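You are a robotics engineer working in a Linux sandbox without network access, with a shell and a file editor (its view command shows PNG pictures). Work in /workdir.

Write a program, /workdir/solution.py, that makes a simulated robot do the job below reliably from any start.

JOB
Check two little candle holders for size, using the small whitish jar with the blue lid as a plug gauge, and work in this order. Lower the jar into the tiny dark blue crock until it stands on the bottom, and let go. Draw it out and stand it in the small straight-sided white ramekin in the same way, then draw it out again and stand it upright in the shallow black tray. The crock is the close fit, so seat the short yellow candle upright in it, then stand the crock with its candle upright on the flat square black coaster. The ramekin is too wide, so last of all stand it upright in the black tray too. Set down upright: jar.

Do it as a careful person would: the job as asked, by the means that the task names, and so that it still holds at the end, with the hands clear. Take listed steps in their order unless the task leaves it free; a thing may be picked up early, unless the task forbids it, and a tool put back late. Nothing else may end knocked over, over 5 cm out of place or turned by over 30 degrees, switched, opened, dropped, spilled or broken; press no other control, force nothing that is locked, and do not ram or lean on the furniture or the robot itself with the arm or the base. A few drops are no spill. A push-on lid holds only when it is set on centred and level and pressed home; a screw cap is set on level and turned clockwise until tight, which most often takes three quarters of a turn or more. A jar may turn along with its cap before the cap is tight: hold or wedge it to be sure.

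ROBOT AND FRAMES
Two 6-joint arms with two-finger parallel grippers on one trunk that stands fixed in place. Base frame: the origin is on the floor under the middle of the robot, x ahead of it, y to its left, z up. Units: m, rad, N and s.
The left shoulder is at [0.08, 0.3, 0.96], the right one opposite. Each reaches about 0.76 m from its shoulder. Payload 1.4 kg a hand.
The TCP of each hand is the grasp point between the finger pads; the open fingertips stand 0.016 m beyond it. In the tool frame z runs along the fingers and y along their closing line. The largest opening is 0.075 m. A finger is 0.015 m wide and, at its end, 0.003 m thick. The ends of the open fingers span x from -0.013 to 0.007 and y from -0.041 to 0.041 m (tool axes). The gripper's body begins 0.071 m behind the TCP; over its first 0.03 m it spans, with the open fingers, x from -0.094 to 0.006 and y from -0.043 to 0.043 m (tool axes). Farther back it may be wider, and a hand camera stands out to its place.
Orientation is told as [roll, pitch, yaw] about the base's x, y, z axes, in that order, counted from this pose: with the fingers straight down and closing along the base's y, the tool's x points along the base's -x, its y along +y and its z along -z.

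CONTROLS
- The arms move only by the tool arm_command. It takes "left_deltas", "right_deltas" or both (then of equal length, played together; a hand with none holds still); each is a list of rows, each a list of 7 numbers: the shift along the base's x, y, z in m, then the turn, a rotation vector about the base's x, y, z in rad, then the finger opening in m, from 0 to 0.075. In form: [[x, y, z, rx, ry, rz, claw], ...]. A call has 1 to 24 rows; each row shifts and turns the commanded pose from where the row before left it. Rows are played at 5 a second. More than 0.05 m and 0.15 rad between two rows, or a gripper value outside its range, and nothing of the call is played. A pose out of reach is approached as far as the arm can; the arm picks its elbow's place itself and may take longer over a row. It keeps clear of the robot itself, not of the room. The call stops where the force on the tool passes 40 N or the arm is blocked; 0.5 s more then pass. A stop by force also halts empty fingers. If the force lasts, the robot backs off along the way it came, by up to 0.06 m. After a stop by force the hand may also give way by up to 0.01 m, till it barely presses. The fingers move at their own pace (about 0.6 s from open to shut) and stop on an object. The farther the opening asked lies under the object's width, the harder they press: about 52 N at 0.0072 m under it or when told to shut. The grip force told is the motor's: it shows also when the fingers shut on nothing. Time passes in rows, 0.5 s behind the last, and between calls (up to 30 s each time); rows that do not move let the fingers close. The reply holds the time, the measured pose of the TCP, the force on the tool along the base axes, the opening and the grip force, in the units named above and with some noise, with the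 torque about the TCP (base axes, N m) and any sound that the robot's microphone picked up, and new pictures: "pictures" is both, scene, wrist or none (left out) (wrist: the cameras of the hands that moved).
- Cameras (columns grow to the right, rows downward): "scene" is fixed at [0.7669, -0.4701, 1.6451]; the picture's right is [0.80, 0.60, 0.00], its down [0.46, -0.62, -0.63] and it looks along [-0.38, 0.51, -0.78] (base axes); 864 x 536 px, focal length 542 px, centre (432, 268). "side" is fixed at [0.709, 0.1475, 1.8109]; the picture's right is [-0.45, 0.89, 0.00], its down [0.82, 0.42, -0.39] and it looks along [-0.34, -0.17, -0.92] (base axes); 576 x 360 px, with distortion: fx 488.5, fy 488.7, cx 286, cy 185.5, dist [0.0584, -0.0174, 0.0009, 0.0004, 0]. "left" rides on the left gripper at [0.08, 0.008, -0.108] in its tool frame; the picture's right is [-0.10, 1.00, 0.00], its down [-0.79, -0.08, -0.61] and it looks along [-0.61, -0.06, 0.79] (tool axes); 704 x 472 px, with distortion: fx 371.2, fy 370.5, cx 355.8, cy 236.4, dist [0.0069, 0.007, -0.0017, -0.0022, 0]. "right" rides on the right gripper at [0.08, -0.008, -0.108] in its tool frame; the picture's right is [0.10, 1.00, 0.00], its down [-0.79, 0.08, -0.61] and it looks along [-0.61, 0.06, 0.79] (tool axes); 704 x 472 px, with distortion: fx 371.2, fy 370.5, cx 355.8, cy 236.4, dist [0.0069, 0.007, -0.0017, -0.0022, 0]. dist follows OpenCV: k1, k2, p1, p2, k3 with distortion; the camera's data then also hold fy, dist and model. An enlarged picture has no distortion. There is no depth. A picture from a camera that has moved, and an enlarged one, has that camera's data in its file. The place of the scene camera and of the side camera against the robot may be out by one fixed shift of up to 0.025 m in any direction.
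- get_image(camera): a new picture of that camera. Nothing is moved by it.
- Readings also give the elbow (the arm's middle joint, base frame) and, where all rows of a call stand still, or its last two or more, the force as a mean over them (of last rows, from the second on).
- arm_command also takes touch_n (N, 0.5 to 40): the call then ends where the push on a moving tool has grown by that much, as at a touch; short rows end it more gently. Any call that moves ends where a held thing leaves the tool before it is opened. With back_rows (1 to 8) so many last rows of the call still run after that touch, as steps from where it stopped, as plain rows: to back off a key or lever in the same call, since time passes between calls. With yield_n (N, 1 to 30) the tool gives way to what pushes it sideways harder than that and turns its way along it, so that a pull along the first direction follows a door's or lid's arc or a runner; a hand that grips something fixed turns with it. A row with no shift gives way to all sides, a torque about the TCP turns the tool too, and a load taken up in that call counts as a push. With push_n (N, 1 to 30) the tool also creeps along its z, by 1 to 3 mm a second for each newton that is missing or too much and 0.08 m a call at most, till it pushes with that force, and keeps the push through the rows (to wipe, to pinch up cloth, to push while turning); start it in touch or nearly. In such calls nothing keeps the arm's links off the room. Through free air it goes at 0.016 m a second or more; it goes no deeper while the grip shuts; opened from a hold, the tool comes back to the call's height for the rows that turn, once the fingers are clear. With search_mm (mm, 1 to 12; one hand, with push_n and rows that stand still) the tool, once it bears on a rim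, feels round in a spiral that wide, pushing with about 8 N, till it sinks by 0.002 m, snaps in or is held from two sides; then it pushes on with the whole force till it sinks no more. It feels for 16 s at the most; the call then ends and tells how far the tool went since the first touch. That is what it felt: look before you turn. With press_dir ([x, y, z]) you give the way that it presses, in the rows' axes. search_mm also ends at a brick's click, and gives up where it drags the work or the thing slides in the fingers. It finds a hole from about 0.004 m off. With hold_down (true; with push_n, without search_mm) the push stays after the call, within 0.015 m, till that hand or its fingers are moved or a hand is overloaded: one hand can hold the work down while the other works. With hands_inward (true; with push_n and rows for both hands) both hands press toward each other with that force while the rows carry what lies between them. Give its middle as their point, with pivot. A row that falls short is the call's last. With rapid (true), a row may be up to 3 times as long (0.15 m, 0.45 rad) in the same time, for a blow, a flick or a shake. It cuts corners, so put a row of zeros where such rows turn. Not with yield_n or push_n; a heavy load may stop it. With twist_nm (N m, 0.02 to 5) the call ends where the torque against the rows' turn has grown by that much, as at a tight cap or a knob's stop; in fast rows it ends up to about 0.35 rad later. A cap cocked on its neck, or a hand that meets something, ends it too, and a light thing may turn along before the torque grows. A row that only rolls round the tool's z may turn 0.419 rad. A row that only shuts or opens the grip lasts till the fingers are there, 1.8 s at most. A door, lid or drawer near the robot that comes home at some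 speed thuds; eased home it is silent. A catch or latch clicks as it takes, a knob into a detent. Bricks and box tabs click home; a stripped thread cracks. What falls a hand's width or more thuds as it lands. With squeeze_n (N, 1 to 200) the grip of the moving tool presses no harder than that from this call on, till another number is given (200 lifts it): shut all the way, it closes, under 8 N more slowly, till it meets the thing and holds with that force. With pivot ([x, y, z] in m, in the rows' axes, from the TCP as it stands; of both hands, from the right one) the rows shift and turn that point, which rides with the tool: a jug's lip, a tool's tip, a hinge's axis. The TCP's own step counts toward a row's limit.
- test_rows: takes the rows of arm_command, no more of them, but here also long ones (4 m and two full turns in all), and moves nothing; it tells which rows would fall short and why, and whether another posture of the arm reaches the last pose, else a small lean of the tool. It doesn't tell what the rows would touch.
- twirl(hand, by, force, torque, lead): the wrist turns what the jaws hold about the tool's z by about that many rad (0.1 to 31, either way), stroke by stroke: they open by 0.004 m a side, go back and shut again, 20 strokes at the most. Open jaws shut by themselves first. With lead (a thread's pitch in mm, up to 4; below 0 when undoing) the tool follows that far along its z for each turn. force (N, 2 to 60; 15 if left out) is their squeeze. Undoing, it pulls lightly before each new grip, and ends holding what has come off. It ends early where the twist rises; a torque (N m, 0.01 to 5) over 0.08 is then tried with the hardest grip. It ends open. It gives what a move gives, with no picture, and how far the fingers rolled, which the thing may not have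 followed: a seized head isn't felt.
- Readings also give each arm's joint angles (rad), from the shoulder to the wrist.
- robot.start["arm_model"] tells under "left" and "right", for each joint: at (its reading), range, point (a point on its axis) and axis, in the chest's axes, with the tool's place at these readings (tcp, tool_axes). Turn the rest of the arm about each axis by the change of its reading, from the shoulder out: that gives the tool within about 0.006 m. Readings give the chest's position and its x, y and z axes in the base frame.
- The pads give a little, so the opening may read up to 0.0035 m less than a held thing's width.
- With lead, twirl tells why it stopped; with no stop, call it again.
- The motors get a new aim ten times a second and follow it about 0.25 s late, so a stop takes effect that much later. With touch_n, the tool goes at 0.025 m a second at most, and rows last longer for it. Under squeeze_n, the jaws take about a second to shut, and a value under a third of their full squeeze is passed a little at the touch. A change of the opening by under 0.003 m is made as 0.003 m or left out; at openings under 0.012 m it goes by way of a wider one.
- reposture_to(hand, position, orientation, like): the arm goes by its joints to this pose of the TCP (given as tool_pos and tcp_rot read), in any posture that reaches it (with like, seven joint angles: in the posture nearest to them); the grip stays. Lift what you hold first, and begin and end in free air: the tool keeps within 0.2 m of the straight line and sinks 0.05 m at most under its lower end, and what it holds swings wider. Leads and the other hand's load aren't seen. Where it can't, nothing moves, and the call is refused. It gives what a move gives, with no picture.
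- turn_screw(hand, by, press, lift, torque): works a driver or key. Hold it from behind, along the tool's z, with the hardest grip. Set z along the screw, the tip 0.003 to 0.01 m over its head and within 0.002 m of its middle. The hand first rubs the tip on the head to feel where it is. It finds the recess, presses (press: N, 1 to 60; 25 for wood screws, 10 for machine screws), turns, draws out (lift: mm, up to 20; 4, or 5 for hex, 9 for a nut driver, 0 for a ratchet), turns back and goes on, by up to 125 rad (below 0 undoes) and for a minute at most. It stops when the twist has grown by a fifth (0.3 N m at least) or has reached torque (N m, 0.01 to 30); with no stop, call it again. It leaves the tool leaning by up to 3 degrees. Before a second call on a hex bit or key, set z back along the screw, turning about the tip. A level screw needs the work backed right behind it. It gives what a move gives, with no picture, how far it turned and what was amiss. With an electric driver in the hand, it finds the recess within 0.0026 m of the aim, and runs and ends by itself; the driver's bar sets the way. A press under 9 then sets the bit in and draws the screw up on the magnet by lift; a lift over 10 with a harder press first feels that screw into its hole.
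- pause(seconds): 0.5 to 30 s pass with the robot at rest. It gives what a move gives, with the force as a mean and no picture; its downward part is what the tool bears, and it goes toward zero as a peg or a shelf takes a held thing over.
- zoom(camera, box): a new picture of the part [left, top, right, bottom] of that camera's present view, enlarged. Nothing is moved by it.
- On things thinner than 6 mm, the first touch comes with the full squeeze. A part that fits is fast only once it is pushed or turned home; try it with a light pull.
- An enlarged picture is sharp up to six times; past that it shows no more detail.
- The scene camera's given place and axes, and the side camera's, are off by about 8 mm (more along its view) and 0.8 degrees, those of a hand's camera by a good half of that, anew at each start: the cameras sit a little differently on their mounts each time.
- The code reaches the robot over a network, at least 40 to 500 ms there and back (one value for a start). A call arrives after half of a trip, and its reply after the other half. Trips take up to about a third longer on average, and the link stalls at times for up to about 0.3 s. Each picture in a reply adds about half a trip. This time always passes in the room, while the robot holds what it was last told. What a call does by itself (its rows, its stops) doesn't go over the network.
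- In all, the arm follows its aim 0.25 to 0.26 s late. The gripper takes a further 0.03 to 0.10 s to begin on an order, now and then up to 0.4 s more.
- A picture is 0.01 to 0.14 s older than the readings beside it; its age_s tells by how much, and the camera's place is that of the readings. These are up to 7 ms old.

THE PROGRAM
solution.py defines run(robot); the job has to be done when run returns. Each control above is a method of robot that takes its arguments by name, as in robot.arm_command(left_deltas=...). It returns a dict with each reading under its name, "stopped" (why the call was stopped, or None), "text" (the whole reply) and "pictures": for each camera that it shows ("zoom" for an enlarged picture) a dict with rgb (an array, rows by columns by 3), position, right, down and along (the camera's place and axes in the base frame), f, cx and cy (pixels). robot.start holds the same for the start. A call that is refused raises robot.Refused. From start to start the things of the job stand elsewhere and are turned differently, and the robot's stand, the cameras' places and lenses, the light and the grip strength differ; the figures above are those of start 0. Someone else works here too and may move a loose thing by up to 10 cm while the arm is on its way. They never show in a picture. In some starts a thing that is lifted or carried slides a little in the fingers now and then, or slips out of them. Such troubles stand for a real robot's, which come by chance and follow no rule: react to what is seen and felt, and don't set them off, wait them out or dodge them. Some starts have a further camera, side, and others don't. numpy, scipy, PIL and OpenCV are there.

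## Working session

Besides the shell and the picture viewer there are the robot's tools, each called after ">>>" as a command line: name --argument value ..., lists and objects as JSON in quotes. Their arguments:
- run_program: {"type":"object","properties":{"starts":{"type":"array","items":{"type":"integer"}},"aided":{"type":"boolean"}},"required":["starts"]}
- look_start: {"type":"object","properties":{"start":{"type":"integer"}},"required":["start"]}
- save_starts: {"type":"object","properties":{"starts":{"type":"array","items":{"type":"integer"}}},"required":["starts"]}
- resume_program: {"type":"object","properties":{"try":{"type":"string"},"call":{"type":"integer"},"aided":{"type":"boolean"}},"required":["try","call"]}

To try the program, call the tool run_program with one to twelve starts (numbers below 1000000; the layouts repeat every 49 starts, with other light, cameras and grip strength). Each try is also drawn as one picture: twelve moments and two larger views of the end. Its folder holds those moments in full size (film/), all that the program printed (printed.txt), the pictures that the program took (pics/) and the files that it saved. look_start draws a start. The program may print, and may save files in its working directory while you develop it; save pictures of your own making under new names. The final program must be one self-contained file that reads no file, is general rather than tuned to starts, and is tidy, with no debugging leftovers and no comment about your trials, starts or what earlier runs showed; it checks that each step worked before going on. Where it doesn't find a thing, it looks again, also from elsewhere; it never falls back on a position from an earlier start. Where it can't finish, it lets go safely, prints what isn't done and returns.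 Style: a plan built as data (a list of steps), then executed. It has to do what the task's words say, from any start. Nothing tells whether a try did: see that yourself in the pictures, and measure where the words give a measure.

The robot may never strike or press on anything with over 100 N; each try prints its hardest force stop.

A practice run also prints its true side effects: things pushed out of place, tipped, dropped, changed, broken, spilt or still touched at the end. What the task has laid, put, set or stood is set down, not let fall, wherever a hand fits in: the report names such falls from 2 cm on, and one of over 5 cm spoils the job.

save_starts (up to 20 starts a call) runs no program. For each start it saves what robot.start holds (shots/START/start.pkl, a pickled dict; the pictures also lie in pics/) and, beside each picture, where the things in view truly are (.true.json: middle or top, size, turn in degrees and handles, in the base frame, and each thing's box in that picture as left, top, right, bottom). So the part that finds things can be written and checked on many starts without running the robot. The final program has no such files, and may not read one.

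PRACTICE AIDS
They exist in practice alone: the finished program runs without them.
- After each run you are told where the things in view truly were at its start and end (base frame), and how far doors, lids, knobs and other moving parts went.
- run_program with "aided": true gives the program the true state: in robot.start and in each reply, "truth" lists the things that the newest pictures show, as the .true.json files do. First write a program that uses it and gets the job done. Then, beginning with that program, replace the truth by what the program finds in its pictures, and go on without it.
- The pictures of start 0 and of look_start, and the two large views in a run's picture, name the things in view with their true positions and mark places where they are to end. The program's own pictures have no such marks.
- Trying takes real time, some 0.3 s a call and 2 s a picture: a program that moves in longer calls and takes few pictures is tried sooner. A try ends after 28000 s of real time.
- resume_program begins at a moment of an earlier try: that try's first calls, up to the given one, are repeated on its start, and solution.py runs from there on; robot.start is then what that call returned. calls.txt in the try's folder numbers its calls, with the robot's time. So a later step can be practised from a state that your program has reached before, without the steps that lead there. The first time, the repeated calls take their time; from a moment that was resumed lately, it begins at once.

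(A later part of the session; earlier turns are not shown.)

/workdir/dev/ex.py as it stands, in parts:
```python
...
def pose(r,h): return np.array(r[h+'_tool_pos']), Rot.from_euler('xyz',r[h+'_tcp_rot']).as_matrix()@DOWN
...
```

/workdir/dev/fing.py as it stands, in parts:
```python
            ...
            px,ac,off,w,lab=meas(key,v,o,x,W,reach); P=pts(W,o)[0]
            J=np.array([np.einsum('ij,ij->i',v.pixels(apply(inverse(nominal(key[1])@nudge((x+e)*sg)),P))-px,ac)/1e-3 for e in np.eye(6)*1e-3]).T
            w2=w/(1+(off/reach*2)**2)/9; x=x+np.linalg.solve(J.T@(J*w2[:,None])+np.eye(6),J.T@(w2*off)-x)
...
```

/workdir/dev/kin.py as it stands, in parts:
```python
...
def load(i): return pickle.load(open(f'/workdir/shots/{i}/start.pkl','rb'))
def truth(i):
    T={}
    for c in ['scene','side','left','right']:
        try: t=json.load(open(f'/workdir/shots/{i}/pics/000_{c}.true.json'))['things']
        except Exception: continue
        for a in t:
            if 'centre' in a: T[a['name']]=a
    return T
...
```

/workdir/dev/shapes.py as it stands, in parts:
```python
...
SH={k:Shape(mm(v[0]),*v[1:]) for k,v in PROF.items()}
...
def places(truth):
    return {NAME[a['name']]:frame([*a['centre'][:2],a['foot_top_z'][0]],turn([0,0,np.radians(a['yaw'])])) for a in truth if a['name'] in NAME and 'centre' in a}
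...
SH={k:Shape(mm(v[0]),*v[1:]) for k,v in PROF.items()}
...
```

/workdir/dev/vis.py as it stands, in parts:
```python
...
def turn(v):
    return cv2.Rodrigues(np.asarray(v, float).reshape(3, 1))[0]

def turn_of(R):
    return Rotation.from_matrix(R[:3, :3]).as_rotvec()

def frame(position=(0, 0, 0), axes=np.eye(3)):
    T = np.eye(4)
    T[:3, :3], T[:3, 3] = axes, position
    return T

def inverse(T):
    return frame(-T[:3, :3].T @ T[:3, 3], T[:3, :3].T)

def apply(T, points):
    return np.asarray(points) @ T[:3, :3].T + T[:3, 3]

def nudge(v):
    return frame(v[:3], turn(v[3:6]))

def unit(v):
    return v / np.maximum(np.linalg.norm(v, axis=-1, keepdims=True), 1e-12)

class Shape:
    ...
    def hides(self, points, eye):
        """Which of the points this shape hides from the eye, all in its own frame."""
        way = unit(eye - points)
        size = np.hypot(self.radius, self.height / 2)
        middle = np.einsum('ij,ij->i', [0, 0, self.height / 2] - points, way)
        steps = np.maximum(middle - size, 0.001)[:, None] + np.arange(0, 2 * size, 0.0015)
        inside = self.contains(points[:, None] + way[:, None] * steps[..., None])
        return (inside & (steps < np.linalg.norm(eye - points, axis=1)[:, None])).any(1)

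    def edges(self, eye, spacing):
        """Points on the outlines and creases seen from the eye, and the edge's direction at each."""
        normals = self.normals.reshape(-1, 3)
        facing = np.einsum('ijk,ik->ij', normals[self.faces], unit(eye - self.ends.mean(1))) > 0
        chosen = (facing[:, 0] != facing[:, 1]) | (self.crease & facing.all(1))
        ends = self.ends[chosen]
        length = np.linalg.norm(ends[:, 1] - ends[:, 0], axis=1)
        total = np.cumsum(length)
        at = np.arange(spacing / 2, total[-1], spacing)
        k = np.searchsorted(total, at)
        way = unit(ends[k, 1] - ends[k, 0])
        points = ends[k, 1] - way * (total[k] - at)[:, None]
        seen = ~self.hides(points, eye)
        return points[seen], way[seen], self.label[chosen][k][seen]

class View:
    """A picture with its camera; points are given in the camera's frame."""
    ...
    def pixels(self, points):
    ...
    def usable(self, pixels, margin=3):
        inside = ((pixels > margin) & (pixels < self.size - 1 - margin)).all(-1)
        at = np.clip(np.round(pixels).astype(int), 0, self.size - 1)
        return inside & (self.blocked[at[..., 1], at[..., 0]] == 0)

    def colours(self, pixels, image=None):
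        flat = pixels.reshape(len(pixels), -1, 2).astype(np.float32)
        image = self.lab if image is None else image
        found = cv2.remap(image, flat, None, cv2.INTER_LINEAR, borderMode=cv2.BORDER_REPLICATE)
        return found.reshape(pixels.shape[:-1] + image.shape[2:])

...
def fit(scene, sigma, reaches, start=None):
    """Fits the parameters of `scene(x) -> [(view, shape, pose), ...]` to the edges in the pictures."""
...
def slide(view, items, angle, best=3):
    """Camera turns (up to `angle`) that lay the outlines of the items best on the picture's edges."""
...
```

```bash
cd /workdir/dev; cat > t6.py <<'E'
from shapes import *
import pickle, kin, ex
O=pickle.load(open('true.pkl','rb')); Ls={}
for run in ('005_start2','005_start6'):
  L=pickle.load(open(f'../runs/{run}/log.pkl','rb'))
  for h in ('right','left'):
    a=kin.Arm(L[0],h); D=[]
    for (rn,i,hh,q,cam,true,read,sd,P) in O:
        if rn==run and hh==h and q>0.5 and sd[3:].max()<0.006:
            qq=np.array(L[i][h+'_joint angles'])[kin.J]; p,R,Pt,A=a.fk(qq,True)
            J=np.vstack([np.cross(A,p-Pt).T,A.T]); e=np.r_[(true-read)[:3,3],turn_of(true@inverse(read))]
            hand=p-0.13*R[:,2]-0.04*R[:,0]
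            g=np.array([0,0,-9.8]); masses=[(1.0,(Pt[1]+Pt[2])/2,1),(1.0,(Pt[2]+Pt[3])/2,2),(0.4,Pt[3],2),(0.4,Pt[4],3),(0.7,hand,5)]
            tau=np.array([sum(m*A[j]@np.cross(c-Pt[j],g) for m,c,l in masses if l>=j) for j in range(6)])
            D.append((J,e,tau,R,np.array(L[i][h+'_tool_pos'])-p))
    for name,f in (('offs',lambda J,t,R:J),('offs+sag',lambda J,t,R:np.c_[J,J@t*0.01]),('offs+sag3',lambda J,t,R:np.c_[J,J[:,1:4]*t[1:4]*0.01]),('offs+sag+tool',lambda J,t,R:np.c_[J,J@t*0.01,np.r_[R,0*R]*0.1])):
        w=np.r_[[1000]*3,[57.3*3]*3]; A=np.vstack([f(J,t,R)*w[:,None] for J,e,t,R,_ in D]); b=np.concatenate([e*w for J,e,t,R,_ in D])
        x=np.linalg.solve(A.T@A+np.eye(A.shape[1])/0.05**2,A.T@b); r=(b-A@x).reshape(-1,6)/[1,1,1,3,3,3]
        print(run[-1],h,len(D),name.ljust(14),'rms',np.round(np.sqrt((r**2).mean(0)),2),np.round(np.degrees(x),2))
E
python3 t6.py
```

```text
2 right 9 offs           rms [3.02 5.88 2.41 0.46 0.82 0.25] [-0.11  4.61 -5.75  6.7   1.65 -0.55]
2 right 9 offs+sag       rms [3.05 5.88 1.88 0.46 0.74 0.25] [-0.11  5.57 -5.4   6.89  1.66 -0.54 -9.23]
2 right 9 offs+sag3      rms [3.01 5.9  1.93 0.46 0.76 0.25] [-0.11  5.52 -5.83  6.82  1.66 -0.54 -8.81 -1.08 -0.26]
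2 right 9 offs+sag+tool  rms [2.24 4.72 1.74 0.41 0.74 0.22] [ 0.77  3.58 -3.68  6.52  2.01  0.26 -3.35 -3.22 -4.79  1.99]
2 left 10 offs           rms [2.18 2.3  2.17 0.42 0.84 0.2 ] [ 1.78 -1.97  3.39 -4.1   3.37  1.16]
2 left 10 offs+sag       rms [2.19 2.3  1.82 0.41 0.85 0.2 ] [ 1.78 -2.64  3.09 -4.19  3.39  1.17  6.37]
2 left 10 offs+sag3      rms [2.18 2.31 1.87 0.41 0.84 0.2 ] [ 1.78 -2.61  3.41 -4.15  3.39  1.17  6.11  0.72  0.09]
2 left 10 offs+sag+tool  rms [1.7  2.48 1.62 0.45 0.82 0.21] [ 1.98 -1.88  2.53 -4.19  3.48  1.34  4.54  0.96  0.92 -1.5 ]
6 right 13 offs           rms [0.75 1.78 1.77 0.38 0.3  0.32] [ 0.59 -1.44  1.46 -1.4   0.72  0.28]
6 right 13 offs+sag       rms [0.7  1.78 1.24 0.39 0.28 0.32] [ 0.58 -2.24  1.16 -1.55  0.71  0.27  7.93]
6 right 13 offs+sag3      rms [0.72 1.79 1.29 0.38 0.28 0.32] [ 0.58 -2.2   1.55 -1.5   0.71  0.27  7.57  0.7   0.38]
6 right 13 offs+sag+tool  rms [0.54 1.74 1.02 0.38 0.25 0.32] [ 0.47 -1.56  1.18 -1.94  0.67  0.16  5.58  0.56  0.58 -1.89]
6 left 13 offs           rms [1.66 2.51 3.87 0.67 0.58 0.47] [ 0.63 -2.66  3.61 -3.52 -0.4  -0.31]
6 left 13 offs+sag       rms [1.54 2.49 2.27 0.63 0.53 0.46] [ 0.63 -4.74  3.17 -4.12 -0.38 -0.3  18.01]
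6 left 13 offs+sag3      rms [1.62 2.49 2.32 0.63 0.51 0.46] [ 0.64 -4.75  4.06 -3.97 -0.37 -0.29 18.48  1.46  0.31]
6 left 13 offs+sag+tool  rms [1.25 2.18 1.58 0.57 0.32 0.45] [ 0.36 -2.31  1.39 -3.34 -0.5  -0.52  7.64  3.59 -1.67 -1.85]
```

```bash
cd /workdir/dev; python3 - <<'E'
import pickle,numpy as np
L=pickle.load(open('../runs/005_start2/log.pkl','rb')); prev=None
for i,r in enumerate(L):
    for a in r.get('truth',[]):
        if a['name']=='votive candle' and a['centre']!=prev: prev=a['centre']; print(i,r.get('time_s'),r.get('tag'),prev,r.get('right_tool_pos'))
E
cat > t7.py <<'E'
from shapes import *
import pickle, kin
from collections import defaultdict
def spots(sh,eye,n=400):
    rng=np.random.default_rng(0); g=sh.grid; a=np.roll(g,-1,1)
    area=np.linalg.norm(np.cross(a[1:]-g[:-1],g[1:]-a[:-1]),axis=2)*np.maximum(np.einsum('ijk,ijk->ij',sh.normals,unit(eye-g[1:])),0)
    k=rng.choice(area.size,n,p=area.ravel()/area.sum()); i,j=np.unravel_index(k,area.shape); s,t=rng.uniform(0.15,0.85,(2,n,1))
    p=(g[i,j]*(1-s)+a[i,j]*s)*(1-t)+(g[i+1,j]*(1-s)+a[i+1,j]*s)*t; ok=~sh.hides(p,eye); return p[ok],i[ok]
C=defaultdict(list); CAM={}; Q=defaultdict(list); err=[]
for i in range(40):
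    s=kin.load(i); P=places(kin.truth(i).values())
    for c in ('scene','side'):
        v=View(s['pictures'][c]); w,_=slide(v,[(SH[k],inverse(v.pose)@P[k]) for k in P],0.08)[0]; c0=v.pose@frame(axes=turn(-w))
        sc=lambda x:[(v,SH[k],inverse(c0@nudge(x))@P[k]) for k in P]
        x,res,sd=fit(sc,[.02,.02,.02,.02,.02,.02],[6,4,3,2,2]); cam=c0@nudge(x); CAM[i,c]=cam
        m=apply(inverse(cam),P['ramekin'][:3,3]); b=apply(v.pose,m); err.append(np.r_[(b-P['ramekin'][:3,3])*1000,np.degrees(turn_of(cam@inverse(v.pose)))])
        for k,(f,m) in zip(P,res):
            if len(m)>20: Q[k].append(np.mean(f[3]*(np.abs(m)<0.8)))
            T=inverse(cam)@P[k]; p,band=spots(SH[k],inverse(T)[:3,3]); px=v.pixels(apply(T,p)); ok=v.usable(px)
            if ok.sum()<20 or Q[k][-1]<0.4: continue
            lab=v.colours(px[ok])
            for b in np.unique(band[ok]):
                if (band[ok]==b).sum()>12: C[k,int(b)].append(np.median(lab[band[ok]==b],0))
        g=np.array([[x,y,0.88] for x in np.arange(0.45,0.65,0.02) for y in np.arange(-0.2,0.3,0.02)]); px=v.pixels(apply(inverse(cam),g)); C['table',0].append(np.median(v.colours(px[v.usable(px)]),0))
pickle.dump(CAM,open('cams.pkl','wb'))
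print('cam err sd',np.std(err,0).round(1),'max',np.abs(err).max(0).round(1))
for k in Q: print(k,np.percentile(Q[k],[0,5,20,50]).round(2))
for k in sorted(C):
    a=np.array(C[k]); print(k,len(a),' | '.join(' '.join('%4.0f'%x for x in np.percentile(a[:,j],[0,10,50,90,100])) for j in range(3)))
E
time python3 t7.py
```

```text
0 0.0 None [0.425, -0.261, 0.905] [0.3089, -0.298, 0.8854]
97 109.2 view_candle [0.467, -0.334, 0.905] [0.3991, -0.2646, 0.9798]
cam err sd [11.8 11.   8.2  0.5  0.5  0.4] max [24.4 30.2 25.5  1.3  1.3  0.9]
jar [0.58 0.62 0.66 0.73]
tray [0.24 0.35 0.44 0.59]
candle [0.67 0.78 0.87 0.91]
crock [0.43 0.48 0.54 0.62]
coaster [0.23 0.5  0.68 0.8 ]
ramekin [0.58 0.73 0.85 0.89]
('candle', 1) 80   36   44   61   73   80 |   -4    1    4    7   10 |   26   33   40   45   48
('candle', 2) 11   66   68   80   84   85 |   -5   -1    0    1    3 |   34   34   37   43   44
('candle', 3) 80   43   81   88   93   98 |  -13   -7   -3   -0    2 |   29   40   45   49   52
('coaster', 1) 79   14   19   33   46   51 |   -0    2    4    5   15 |  -32    5   12   15   17
('coaster', 2) 79   14   29   37   43   53 |   -0    2    3    5    6 |   -0    4   10   14   18
('crock', 2) 77   25   30   41   60   68 |    2    6    9   12   16 |  -33  -18    0   12   15
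('crock', 3) 80   19   39   45   50   55 |    5    8   10   12   16 |  -41  -32  -21  -14   -8
('crock', 4) 78   14   30   34   40   43 |    6    9   11   15   18 |  -45  -39  -29  -21  -15
('crock', 5) 80    3    4   11   19   30 |    6    9   15   17   21 |  -45  -39  -31  -23  -19
('crock', 6) 55    2   11   21   41   53 |    2    5    9   15   18 |  -38  -34  -23  -12   -5
('jar', 2) 79   41   53   65   79   85 |    0    1    3    6    8 |    1   11   16   21   24
('jar', 3) 80   40   55   68   81   90 |   -2   -0    2    4    4 |   -4    1    5   12   13
('jar', 5) 71   23   28   42   61   78 |   -1    0    2    3    4 |  -26  -19   -7    0    4
('jar', 6) 46   27   50   61   67   75 |   -2    0    2    3    4 |  -24  -17   -5   -2    3
('jar', 7) 80   23   48   57   69   81 |   -1    0    2    3    3 |  -33  -30  -24  -16   -9
('ramekin', 1) 77   37   44   58   69   86 |   -2    2    4    6    7 |    6   11   16   18   20
('ramekin', 2) 80   44   84   90   96   99 |   -4   -1    1    2    4 |    2    5    9   11   14
('ramekin', 3) 80   43   83   89   94   99 |   -4   -1    0    2    3 |    2    3    7    9   12
('ramekin', 4) 80   36   40   54   69   79 |   -4   -1    0    2    3 |    3    5    8   10   12
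('ramekin', 5) 80   36   67   74   84   88 |   -4   -1    0    2    3 |    2    5    7   10   12
('table', 0) 80   37   66   75   82   87 |   -1    2    5    7   10 |   14   20   24   30   32
('tray', 2) 49   11   12   20   35   43 |   -0    2    3    4    5 |    3    8   10   12   15
('tray', 3) 70   17   25   35   48   71 |   -1    1    2    3    4 |    2    4    8   12   19
('tray', 4) 70    3    5   10   20   24 |   -1    0    1    2    3 |   -2   -0    1    4    6
('tray', 5) 70   10   16   30   42   57 |   -2    0    1    2    2 |   -1    0    2    3    5
real	0m17.270s
user	0m17.392s
sys	0m0.143s
```

```bash
mkdir -p /workdir/src; cd /workdir/src; cat > 1_shapes.py <<'E'
"""Checks two candle holders with a jar as plug gauge, then puts candle, crock and ramekin in their places.

The fixed cameras give a rough map of the things. Each hand's camera then fits models of them to the edges
in its pictures, which tells where the hand truly is and how the held thing sits in it. Lengths are in
metres and angles in radians; a pose is a 4 x 4 matrix.
"""
from collections import namedtuple

import cv2
import numpy as np
from scipy.spatial.transform import Rotation

Step = namedtuple('Step', 'thing onto leave_room_for', defaults=[None])

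PLAN = [
    Step('jar', 'crock'),
    Step('jar', 'ramekin'),
    Step('jar', 'tray', leave_room_for='ramekin'),
    Step('candle', 'crock'),
    Step('crock', 'coaster'),
    Step('ramekin', 'tray'),
]

TABLE = 0.88
UP = np.array([0., 0., 1.])


class Setback(Exception):
    """Something did not go as expected; the step is taken up again from a fresh look."""


# ---------------------------------------------------------------- poses

def turn(vector):
    vector = np.asarray(vector, float)
    return Rotation.from_rotvec(vector.reshape(-1, 3)).as_matrix().reshape(vector.shape + (3,))


def turn_of(pose):
    return Rotation.from_matrix(pose[:3, :3]).as_rotvec()


def frame(position=(0, 0, 0), axes=np.eye(3)):
    pose = np.zeros(np.broadcast_shapes(np.shape(position)[:-1], np.shape(axes)[:-2]) + (4, 4))
    pose[..., :3, :3], pose[..., :3, 3], pose[..., 3, 3] = axes, position, 1
    return pose


def inverse(pose):
    return frame(-pose[:3, :3].T @ pose[:3, 3], pose[:3, :3].T)


def apply(pose, points):
    """The points moved by a pose, or by each of a stack of poses."""
    origin = pose[:3, 3] if pose.ndim == 2 else pose[..., None, :3, 3]
    return np.asarray(points) @ np.swapaxes(pose[..., :3, :3], -1, -2) + origin


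def nudge(twist):
    return frame(twist[:3], cv2.Rodrigues(np.array(twist[3:6], float))[0])


def shifted(pose, shift):
    return frame(pose[..., :3, 3] + shift, pose[..., :3, :3])


def unit(vector):
    return vector / np.maximum(np.linalg.norm(vector, axis=-1, keepdims=True), 1e-12)


def ramp(value, zero, one):
    return np.clip((value - zero) / (one - zero), 0, 1)


def wrap(angle):
    return (angle + np.pi) % (2 * np.pi) - np.pi


def lean(pose):
    return np.arccos(np.clip(pose[2, 2], -1, 1))


def mm(values):
    return np.array(values, float) / 1000


# ---------------------------------------------------------------- the things

BLUE, YELLOW, WHITE, DARK = range(4)


class Shape:
    """A profile of (radius, height) corners, in mm, swept round an axis or round a rectangular core.

    `creases` are the corners that show as lines, and `paint` gives the colour of the band after a corner.
    """

    def __init__(self, profile, sides, creases, paint, core=(0, 0)):
        self.profile, self.core, self.paint = mm(profile), mm(core), paint
        self.rim, self.height = self.profile.max(0)
        self.floor = self.profile[-1, 1]
        self.radius = self.rim + np.linalg.norm(self.core)
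        self.middle = UP * self.height / 2
        if self.core.any():
            quarter = np.linspace(0, np.pi / 2, sides // 4)
            angles = np.concatenate([quarter + k * np.pi / 2 for k in range(4)])
            hubs = np.repeat([[1, 1], [-1, 1], [-1, -1], [1, -1]], sides // 4, 0) * self.core
        else:
            angles, hubs = np.arange(sides) * 2 * np.pi / sides, np.zeros((sides, 2))
        ring = np.c_[np.cos(angles), np.sin(angles)]
        self.grid = grid = np.array([np.c_[hubs + r * ring, np.full(sides, z)] for r, z in self.profile])
        self.after = after = np.roll(grid, -1, 1)
        self.areas = np.cross(after[1:] - grid[:-1], grid[1:] - after[:-1])
        face = np.arange((len(grid) - 1) * sides).reshape(-1, sides)
        rings = np.arange(1, len(grid) - 1)
        self.ends = np.r_[np.stack([grid[1:-1], after[1:-1]], 2).reshape(-1, 2, 3),
                          np.stack([grid[1:-2], grid[2:-1]], 2).reshape(-1, 2, 3)]
        self.faces = np.r_[np.stack([face[:-1], face[1:]], 2).reshape(-1, 2),
                           np.stack([np.roll(face, 1, 1)[1:-1], face[1:-1]], 2).reshape(-1, 2)]
        self.crease = np.r_[np.repeat(np.isin(rings, creases), sides), np.zeros((len(rings) - 1) * sides, bool)]
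        section = np.zeros((int(self.height * 4000) + 12, int(self.rim * 4000) + 12), np.uint8)
        flats = 1 if self.core.any() else np.cos(np.pi / sides)
        cv2.fillPoly(section, [np.round(self.profile * [flats, 1] * 4000 + [0, 4]).astype(np.int32)], 1)
        self.section = cv2.erode(section, np.ones((3, 3), np.uint8)).astype(bool)

    def off_axis(self, points):
        beyond = np.maximum(np.abs(points[..., :2]) - self.core, 0)
        return np.hypot(beyond[..., 0], beyond[..., 1])

    def distance(self, points):
        """Roughly how far the points lie from the thing; only a tray counts as open on top."""
        off, z = self.off_axis(points), points[..., 2]
        aside, above = off - self.rim, np.maximum(z - self.height, -z)
        if self.core.any() and self.floor < self.height:
            inside = np.minimum(np.hypot(self.inset(points), np.maximum(above, 0)), z - self.floor)
            return np.where(off < self.profile[-2, 0], inside, np.hypot(np.maximum(aside, 0), np.maximum(above, 0)))
        return np.hypot(np.maximum(aside, 0), np.maximum(above, 0)) + np.minimum(np.maximum(aside, above), 0)

    def inset(self, points):
        """How far inside the edge of the floor the points lie, seen from above."""
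        inward = np.maximum((self.core - np.abs(points[..., :2])).min(-1), 0)
        return self.profile[-2, 0] - self.off_axis(points) + inward

    def hides(self, points, eye):
        """Which of the points this shape hides from the eye, all in its own frame."""
        way = unit(eye - points)
        size = np.hypot(self.radius, self.height / 2)
        nearest = np.einsum('ij,ij->i', self.middle - points, way)
        near = np.linalg.norm(points + way * nearest[:, None] - self.middle, axis=1) < size
        steps = np.maximum(nearest[near] - size, 0.001)[:, None] + np.arange(0, 2 * size, 0.0015)
        probes = points[near, None] + way[near, None] * steps[..., None]
        rows, cols = self.section.shape
        solid = self.section[np.clip(np.round(probes[..., 2] * 4000).astype(int) + 4, 0, rows - 1),
                             np.minimum(np.round(self.off_axis(probes) * 4000).astype(int), cols - 1)]
        hidden = np.zeros(len(points), bool)
        hidden[near] = (solid & (steps < np.linalg.norm(eye - points[near], axis=1)[:, None])).any(1)
        return hidden

    def edges(self, eye, count):
        """Points on the outlines and creases that face the eye, and the edge's direction at each."""
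        facing = np.einsum('ijk,ik->ij', self.areas.reshape(-1, 3)[self.faces], eye - self.ends.mean(1)) > 0
        ends = self.ends[(facing[:, 0] != facing[:, 1]) | (self.crease & facing.all(1))]
        total = np.cumsum(np.linalg.norm(ends[:, 1] - ends[:, 0], axis=1))
        at = np.arange(0.5, count) * total[-1] / count
        k = np.searchsorted(total, at)
        way = unit(ends[k, 1] - ends[k, 0])
        points = ends[k, 1] - way * (total[k] - at)[:, None]
        seen = ~self.hides(points, eye)
        return points[seen], way[seen]

    def spots(self, eye, count):
        """Points on the coloured faces that the eye sees, and the colour of each."""
        paint = np.array([self.paint.get(band, -1) for band in range(len(self.areas))])
        shown = np.maximum(np.einsum('ijk,ijk->ij', self.areas, eye - self.grid[1:]), 0) * (paint >= 0)[:, None]
        total = np.cumsum(shown)
        band, side = np.unravel_index(np.searchsorted(total, np.arange(0.5, count) * total[-1] / count), shown.shape)
        s, t = np.random.default_rng(0).uniform(0.15, 0.85, (2, count, 1))
        low, high = (self.grid[b, side] * (1 - s) + self.after[b, side] * s for b in (band, band + 1))
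        points = low * (1 - t) + high * t
        seen = ~self.hides(points, eye) & (paint[band] >= 0)
        return points[seen], paint[band][seen]


SHAPES = {
    'crock': Shape([(0, 0), (23.5, 0), (25.8, 2.6), (27.75, 53.5), (25.7, 55), (23.7, 53.5), (22, 6), (0, 6)],
                   32, [3, 5], {2: BLUE, 3: BLUE, 4: BLUE, 5: BLUE}),
    'ramekin': Shape([(0, 0), (36, 0), (36, 32.2), (32, 35), (27.9, 32.2), (27.9, 8), (0, 8)],
                     32, [2, 4], {2: WHITE, 3: WHITE, 4: WHITE}),
    'jar': Shape([(0, 0), (18.6, 0), (21, 2.1), (21, 58.9), (18, 63), (19, 63.1), (19, 74.3), (18.2, 75), (0, 75)],
                 12, [5, 6], {5: BLUE, 7: BLUE}),
    'candle': Shape([(0, 0), (20, 0), (20, 49.6), (19.6, 50), (0, 50)], 12, [2], {1: YELLOW, 3: YELLOW}),
    'tray': Shape([(0, 0), (10, 0), (10.6, 2), (12, 25), (9, 25), (9, 3), (0, 3)],
                  16, [], {2: DARK, 4: DARK, 5: DARK}, core=(98, 53)),
    'coaster': Shape([(0, 0), (2, 0), (2, 8), (0, 8)], 8, [], {2: DARK}, core=(43, 43)),
}
E
cat > 2_vision.py <<'E'


# ---------------------------------------------------------------- pictures

DIRECTIONS = 12
UNKNOWN = 0.25
Match = namedtuple('Match', 'quality shown')


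class View:
    """A picture with its camera. Points and poses are given in the camera's frame."""

    def __init__(self, picture):
        u, _, v = np.linalg.svd(np.c_[picture['right'], picture['down'], picture['along']])
        self.pose = frame(picture['position'], u @ v)
        self.focal = np.array([picture['f'], picture.get('fy', picture['f'])])
        self.centre = np.array([picture['cx'], picture['cy']]) - 0.5
        self.dist = picture.get('dist', np.zeros(5))
        self.size = np.array(picture['rgb'].shape[1::-1])
        smooth = cv2.GaussianBlur(picture['rgb'].astype(np.float32) / 255, (0, 0), 0.8)
        self.lab = cv2.cvtColor(smooth, cv2.COLOR_RGB2Lab)
        self.bright = np.percentile(self.lab[::4, ::4, 0], 85)
        self.contrast = np.float32([1, 1.5, 1.5]) * np.float32(np.clip(80 / self.bright, 1, 2))
        self.blocked = np.zeros(self.size[::-1], np.uint8)
        self.stacks = {}

    def pixels(self, points):
        xy = np.clip(points[..., :2] / np.maximum(points[..., 2:], 1e-4), -3, 3)
        k1, k2, p1, p2, _ = self.dist
        x, y = xy[..., 0], xy[..., 1]
        r2 = np.minimum(x * x + y * y, 2)
        gain = 1 + k1 * r2 + k2 * r2 * r2
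        bent = np.stack([x * gain + 2 * p1 * x * y + p2 * (r2 + 2 * x * x),
                         y * gain + 2 * p2 * x * y + p1 * (r2 + 2 * y * y)], -1)
        return bent * self.focal + self.centre

    def ray(self, pixel):
        return unit(np.r_[(pixel - self.centre) / self.focal, 1])

    def usable(self, pixels):
        inside = ((pixels > 2) & (pixels < self.size - 3)).all(-1)
        at = np.clip(np.round(pixels).astype(int), 0, self.size - 1)
        return inside & (self.blocked[at[..., 1], at[..., 0]] == 0)

    def colours(self, pixels):
        flat = pixels.reshape(len(pixels), -1, 2).astype(np.float32)
        found = cv2.remap(self.lab, flat, None, cv2.INTER_LINEAR, borderMode=cv2.BORDER_REPLICATE)
        return found.reshape(pixels.shape[:-1] + (3,))

    def likeness(self, lab):
        """How much each colour looks blue, yellow, white and dark, from 0 to 1."""
        light = lab[..., 0] / self.bright
        red, warm = lab[..., 1] / (lab[..., 0] + 16), lab[..., 2] / (lab[..., 0] + 16)
        return np.array([ramp(warm, 0.02, -0.1),
                         ramp(warm - 1.2 * red, 0.26, 0.38),
                         ramp(warm, 0.24, 0.15) * ramp(warm, -0.15, -0.05) * ramp(light, 0.35, 0.55),
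                         ramp(light, 0.85, 0.6) * ramp(np.abs(warm), 0.22, 0.12)])

    def stack(self, shrink):
        """Maps at a reduced size: the edges in each direction, then the four colours."""
        if shrink not in self.stacks:
            small = cv2.resize(self.lab, None, fx=1 / shrink, fy=1 / shrink, interpolation=cv2.INTER_AREA)
            gx, gy = (cv2.Sobel(small * self.contrast, -1, dx, 1 - dx) / 8 for dx in (1, 0))
            xx, xy, yy = (gx * gx).sum(2), (gx * gy).sum(2), (gy * gy).sum(2)
            angles = (np.arange(DIRECTIONS, dtype=np.float32) * np.pi / DIRECTIONS)[:, None, None]
            c, s = np.cos(angles), np.sin(angles)
            energy = np.sqrt(np.maximum(xx * c * c + 2 * xy * c * s + yy * s * s, 0))
            lead = np.maximum(energy - 2 * np.roll(energy, DIRECTIONS // 2, 0), 0)
            edges = [(e + cv2.dilate(e, np.ones((3, 3), np.uint8))) / 2 for e in lead / (lead + 3)]
            blocked = cv2.resize(self.blocked, small.shape[1::-1], interpolation=cv2.INTER_NEAREST) > 0
            maps = np.where(blocked, UNKNOWN, np.concatenate([edges, self.likeness(small)])).astype(np.float32)
            self.stacks[shrink] = np.pad(maps, ((0, 0), (1, 1), (1, 1)), constant_values=UNKNOWN)
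        return self.stacks[shrink]

    def lookup(self, pixels, layers, shrink):
        maps = self.stack(shrink)
        at = np.clip(np.round((pixels + 0.5) / shrink + 0.5).astype(int), 0, np.array(maps.shape[:0:-1]) - 1)
        return maps[layers, at[..., 1], at[..., 0]]

    def nearest_edge(self, pixels, along, reach):
        """The normal at each pixel, the offset along it to the likeliest edge within reach, and a trust in it."""
        across = along[:, ::-1] * [1, -1]
        steps = np.arange(-np.ceil(reach) - 2, np.ceil(reach) + 2.1, 0.5)
        lines = (pixels[:, None, None] + across[:, None, None] * steps[:, None, None]
                 + along[:, None, None] * np.arange(-2, 3)[:, None])
        profile = self.colours(lines).mean(2) * self.contrast
        slope = np.linalg.norm(profile[:, 2:] - profile[:, :-2], axis=2)
        left, mid, right, steps = slope[:, :-2], slope[:, 1:-1], slope[:, 2:], steps[2:-2]
        peak = (mid >= left) & (mid > right) & self.usable(lines[:, 2:-2, 2])
        merit = np.where(peak, np.sqrt(mid) * np.exp(-0.5 * (steps / (0.7 * reach)) ** 2), 0)
        rows, best = np.arange(len(pixels)), merit.argmax(1)
        a, b, c = left[rows, best], mid[rows, best], right[rows, best]
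        offset = steps[best] + 0.25 * np.clip((c - a) / np.maximum(2 * b - a - c, 1e-6), -1, 1)
        return across, offset, np.where(merit[rows, best] > 0, ramp(b, 0, 5) ** 2, 0)


def uncovered(points, items, skip):
    """Which points (in the camera's frame) none of the (shape, pose) items hides, but for the one skipped."""
    free = points[:, 2] > 0.02
    for k, (shape, pose) in enumerate(items):
        if k != skip and free.any():
            back = inverse(pose)
            free[free] = ~shape.hides(apply(back, points[free]), back[:3, 3])
    return free


def outline(view, items, k, count=260):
    """The edge points of item k that no item hides: in its own frame, as pixels, and their direction there."""
    shape, pose = items[k]
    points, way = shape.edges(inverse(pose)[:3, 3], count)
    free = uncovered(apply(pose, points), items, k)
    pixels = view.pixels(apply(pose, points[free]))
    return points[free], pixels, unit(view.pixels(apply(pose, points[free] + way[free] * 1e-4)) - pixels)


def pattern(view, items, wanted, count=120):
    """What to look for in the maps of a view to find the wanted items: points, map layers and weights."""
    points, layers, weights = [], [], []
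    for k in wanted:
        shape, pose = items[k]
        edge, _, along = outline(view, items, k, count)
        spots, paint = shape.spots(inverse(pose)[:3, 3], count // 3)
        free = uncovered(apply(pose, spots), items, k)
        normal = np.round(np.arctan2(-along[:, 0], along[:, 1]) / np.pi * DIRECTIONS).astype(int) % DIRECTIONS
        points += [apply(pose, edge), apply(pose, spots[free])]
        layers += [normal, DIRECTIONS + paint[free]]
        weights += [np.full(len(edge), 0.65 / max(len(edge), 1)), np.full(free.sum(), 0.35 / max(free.sum(), 1))]
    return np.concatenate(points), np.concatenate(layers), np.concatenate(weights) / len(wanted)


def peaks(score, count, spacing=7):
    rows, cols = np.nonzero(score >= cv2.dilate(score, np.ones((spacing, spacing), np.uint8)))
    return [(score[rows[k], cols[k]], rows[k], cols[k]) for k in np.argsort(-score[rows, cols])[:count]]


def slide(view, items, wanted, angle, stretches, count):
    """Moves of the wanted items, round the camera and toward it, that lay them best on the picture."""
    shrink = max(1, int(round(view.focal[0] / 190)))
    points, layers, weights = pattern(view, items, wanted)
    shape, pose = items[wanted[0]]
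    middle = apply(pose, shape.middle)
    steps = np.arange(-int(angle * view.focal[0] / shrink), int(angle * view.focal[0] / shrink) + 1) * shrink
    shifts = np.stack(np.meshgrid(steps, steps), -1)
    found = []
    for stretch in stretches:
        pixels = view.pixels(points + middle * stretch)
        score = np.array([view.lookup(pixels + row[:, None], layers, shrink) @ weights for row in shifts], np.float32)
        for merit, row, col in peaks(score, count):
            swing = np.cross(view.ray(view.pixels(middle)), view.ray(view.pixels(middle) + shifts[row, col]))
            found.append((merit, frame(axes=turn(swing)) @ frame(middle * stretch)))
    return [move for _, move in sorted(found, key=lambda entry: -entry[0])[:count]]


def sweep(view, camera, group, poses, box, count):
    """Where in a box of the table a group of items, turned as one of the poses, looks likeliest."""
    back, size = inverse(camera), group[0][0].radius
    step = np.clip(size / 15, 0.0025, 0.005)
    centres = [np.array([x, y, 0]) for x in np.arange(box[0] + 0.06, box[1] + 0.06, 0.12)
               for y in np.arange(box[2] + 0.06, box[3] + 0.06, 0.12)]
    side = np.arange(-0.06, 0.06, step)
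    tile = np.stack([*np.meshgrid(side, side), np.zeros((len(side),) * 2)], -1)
    found = []
    for centre in centres:
        middle = apply(back, centre + UP * TABLE)
        if (np.abs(view.pixels(middle) / view.size - 0.5) > 0.6).any():
            continue
        shrink = max(1, int(round(view.focal[0] * step / middle[2] / 1.3)))
        moves = tile @ back[:3, :3].T
        for pose in poses:
            items = [(shape, back @ shifted(pose, centre) @ seat) for shape, seat in group]
            points, layers, weights = pattern(view, items, range(len(items)), 75)
            tint = layers >= DIRECTIONS
            score = view.lookup(view.pixels(moves[..., None, :] + points[tint]), layers[tint], shrink) @ weights[tint]
            likely = score > 0.45 * weights[tint].sum()
            if not likely.any():
                break
            pixels = view.pixels(moves[likely][:, None] + points[~tint])
            score[likely] += view.lookup(pixels, layers[~tint], shrink) @ weights[~tint]
            found += [(merit, shifted(pose, centre + tile[row, col]))
                      for merit, row, col in peaks(score.astype(np.float32), 2)]
    chosen = []
    for _, pose in sorted(found, key=lambda entry: -entry[0]):
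        if len(chosen) < count and all(np.linalg.norm((pose - other)[:2, 3]) > 0.4 * size for other in chosen):
            chosen.append(pose)
    return chosen


def settle(misses, x, sigma, trust, reach):
    """One robust least-squares step on parameters x with priors of width sigma round zero."""
    miss = misses(x)
    slopes = np.array([(misses(x + d) - miss) * 1e3 for d in np.diag(sigma * 1e-3)]).T
    step, scale = np.zeros(len(x)), max(0.25 * reach, 0.5)
    for width in (2, 1.4, 1, 1):
        weight = trust / (1 + ((miss + slopes @ step) / (width * scale)) ** 2) ** 2 / (2.5 * scale) ** 2
        normal = slopes.T @ (slopes * weight[:, None]) + np.eye(len(x))
        step = -np.linalg.solve(normal, slopes.T @ (weight * miss) + x / sigma)
    return x + step * sigma


def fit(view, scene, wanted, sigma, reaches, start=None):
    """The parameters x that lay the wanted ones of the items `scene(x)` on the edges in the picture."""
    sigma = np.asarray(sigma, float)
    x = np.zeros(len(sigma)) if start is None else np.array(start, float)
    for reach in reaches:
        items = scene(x)
        lines = [outline(view, items, k) for k in wanted]
        pixels, along = (np.concatenate([line[part] for line in lines]) for part in (1, 2))
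        seen = view.usable(pixels)
        if seen.sum() < 5:
            break
        across, offset, trust = view.nearest_edge(pixels[seen], along[seen], reach)

        def misses(x):
            items = scene(x)
            points = np.concatenate([apply(items[k][1], line[0]) for k, line in zip(wanted, lines)])
            return np.einsum('ij,ij->i', view.pixels(points[seen]) - pixels[seen], across) - offset

        x = settle(misses, x, sigma, trust, reach)
    return x


def match(view, items, k):
    """How well item k agrees with the picture in edges and colour, and what share of its edges can be seen."""
    shape, pose = items[k]
    eye = inverse(pose)[:3, 3]
    _, pixels, along = outline(view, items, k)
    seen = view.usable(pixels)
    if seen.sum() < 10:
        return Match(0, 0)
    _, offset, trust = view.nearest_edge(pixels[seen], along[seen], 3)
    spots, paint = shape.spots(eye, 120)
    spots = apply(pose, spots)
    free = uncovered(spots, items, k) & view.usable(view.pixels(spots))
    tint = 1
    if free.sum() > 5:
        likeness = view.likeness(view.colours(view.pixels(spots[free])))
        tint = ramp(likeness[paint[free], np.arange(free.sum())].mean(), 0.05, 0.5)
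    edges = np.mean(np.sqrt(trust) * ramp(np.abs(offset), 1.8, 0.8))
    return Match(edges * tint, seen.sum() / len(shape.edges(eye, 260)[0]))
E
cd ../dev; cat > lib.py <<'E'
import glob, pickle, json, numpy as np
exec(''.join(open(f).read() for f in sorted(glob.glob('/workdir/src/[0-9]_*.py'))))
NAME={'miniature jar':'jar','miniature blue crock':'crock','ramekin':'ramekin','votive candle':'candle','slate coaster':'coaster','black drip tray':'tray'}
def load(i): return pickle.load(open(f'/workdir/shots/{i}/start.pkl','rb'))
def places(truth):
    return {NAME[a['name']]:frame([*a['centre'][:2],a['foot_top_z'][0]],turn([0,0,np.radians(a['yaw'])])) for a in truth if a['name'] in NAME and 'centre' in a}
def start_truth(i):
    P={}
    for f in glob.glob(f'/workdir/shots/{i}/pics/*.true.json'): P.update(places(json.load(open(f))['things']))
    return P
def draw(view,rgb,items):
    im=rgb[...,::-1].copy(); im[view.blocked>0]=im[view.blocked>0]//2+np.uint8([0,40,0])
    for k in range(len(items)):
        for u in outline(view,items,k,150)[1]:
            if np.abs(u).max()<3000: cv2.circle(im,tuple(np.round(u*16).astype(int)),12,(0,0,255),-1,cv2.LINE_AA,4)
    return im
E
cat > t8.py <<'E'
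from lib import *
import sys,time
CAM=pickle.load(open('cams.pkl','rb'))
for i in range(int(sys.argv[1]),40,2):
    s=load(i); P=start_truth(i)
    for c in ('scene','side'):
        v=View(s['pictures'][c]); out=[]; t=time.time()
        for n,sh in SHAPES.items():
            yaws={'tray':np.arange(20)*np.pi/20,'coaster':np.arange(6)*np.pi/12}.get(n,[0])
            R=[]
            for p in sweep(v,v.pose,[(sh,np.eye(4))],[frame(UP*TABLE,turn(UP*y)) for y in yaws],(0.05,0.89,-0.6,0.72),4):
                sc=lambda x:[(sh,inverse(v.pose)@shifted(p,x[:3])@nudge([0,0,0,0,0,x[3]]))]
                x=fit(v,sc,[0],[.02,.02,.015,.2],[5,4,3,2,2]); m=match(v,sc(x),0)
                e=np.linalg.norm(v.pixels(apply(sc(x)[0][1],sh.middle))-v.pixels(apply(inverse(CAM[i,c])@P[n],sh.middle)))
                R.append((e<6,m.quality*min(1,m.shown+0.2)))
            out.append((n,max([q for ok,q in R if ok],default=0),max([q for ok,q in R if not ok],default=0)))
        print(i,c,'%.1fs'%(time.time()-t),' '.join('%s %.2f %.2f'%o for o in out),flush=True)
E
export OMP_NUM_THREADS=1; (python3 t8.py 0 > o0.txt & python3 t8.py 1 > o1.txt; wait); python3 - <<'E'
import numpy as np
R=[l.split() for f in ('o0.txt','o1.txt') for l in open(f)]
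print(len(R),'time',np.mean([float(r[2][:-1]) for r in R]))
for k in range(6):
    t=np.array([float(r[4+3*k]) for r in R]); f=np.array([float(r[5+3*k]) for r in R])
    print(R[0][3+3*k],'true',np.percentile(t,[0,5,20,50]).round(2),'false',np.percentile(f,[50,80,95,100]).round(2),[(r[0],r[1],float(a),float(b)) for r,a,b in zip(R,t,f) if a<b+0.1][:9])
E
```

```text
80 time 3.7175
crock true [0.54 0.6  0.65 0.76] false [0.42 0.47 0.51 0.56] [('28', 'side', 0.56, 0.48)]
ramekin true [0.85 0.87 0.9  0.93] false [0.43 0.48 0.55 0.61] []
jar true [0.67 0.72 0.8  0.86] false [0.49 0.55 0.7  0.78] [('32', 'side', 0.76, 0.7), ('17', 'side', 0.76, 0.72), ('19', 'side', 0.84, 0.76), ('33', 'side', 0.85, 0.78)]
candle true [0.74 0.88 0.94 0.97] false [0.45 0.57 0.65 0.71] []
tray true [0.   0.5  0.68 0.78] false [0.46 0.54 0.62 0.78] [('10', 'side', 0.59, 0.52), ('16', 'side', 0.0, 0.54), ('20', 'scene', 0.74, 0.78), ('30', 'scene', 0.73, 0.72), ('36', 'scene', 0.54, 0.48), ('38', 'side', 0.0, 0.38), ('7', 'scene', 0.56, 0.5), ('23', 'side', 0.0, 0.4), ('25', 'side', 0.0, 0.47)]
coaster true [0.   0.13 0.46 0.9 ] false [0.61 0.67 0.76 0.82] [('6', 'side', 0.78, 0.71), ('8', 'side', 0.75, 0.71), ('12', 'side', 0.61, 0.58), ('14', 'side', 0.0, 0.66), ('24', 'scene', 0.46, 0.77), ('26', 'scene', 0.77, 0.74), ('26', 'side', 0.41, 0.54), ('30', 'scene', 0.55, 0.76), ('30', 'side', 0.34, 0.69)]
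```

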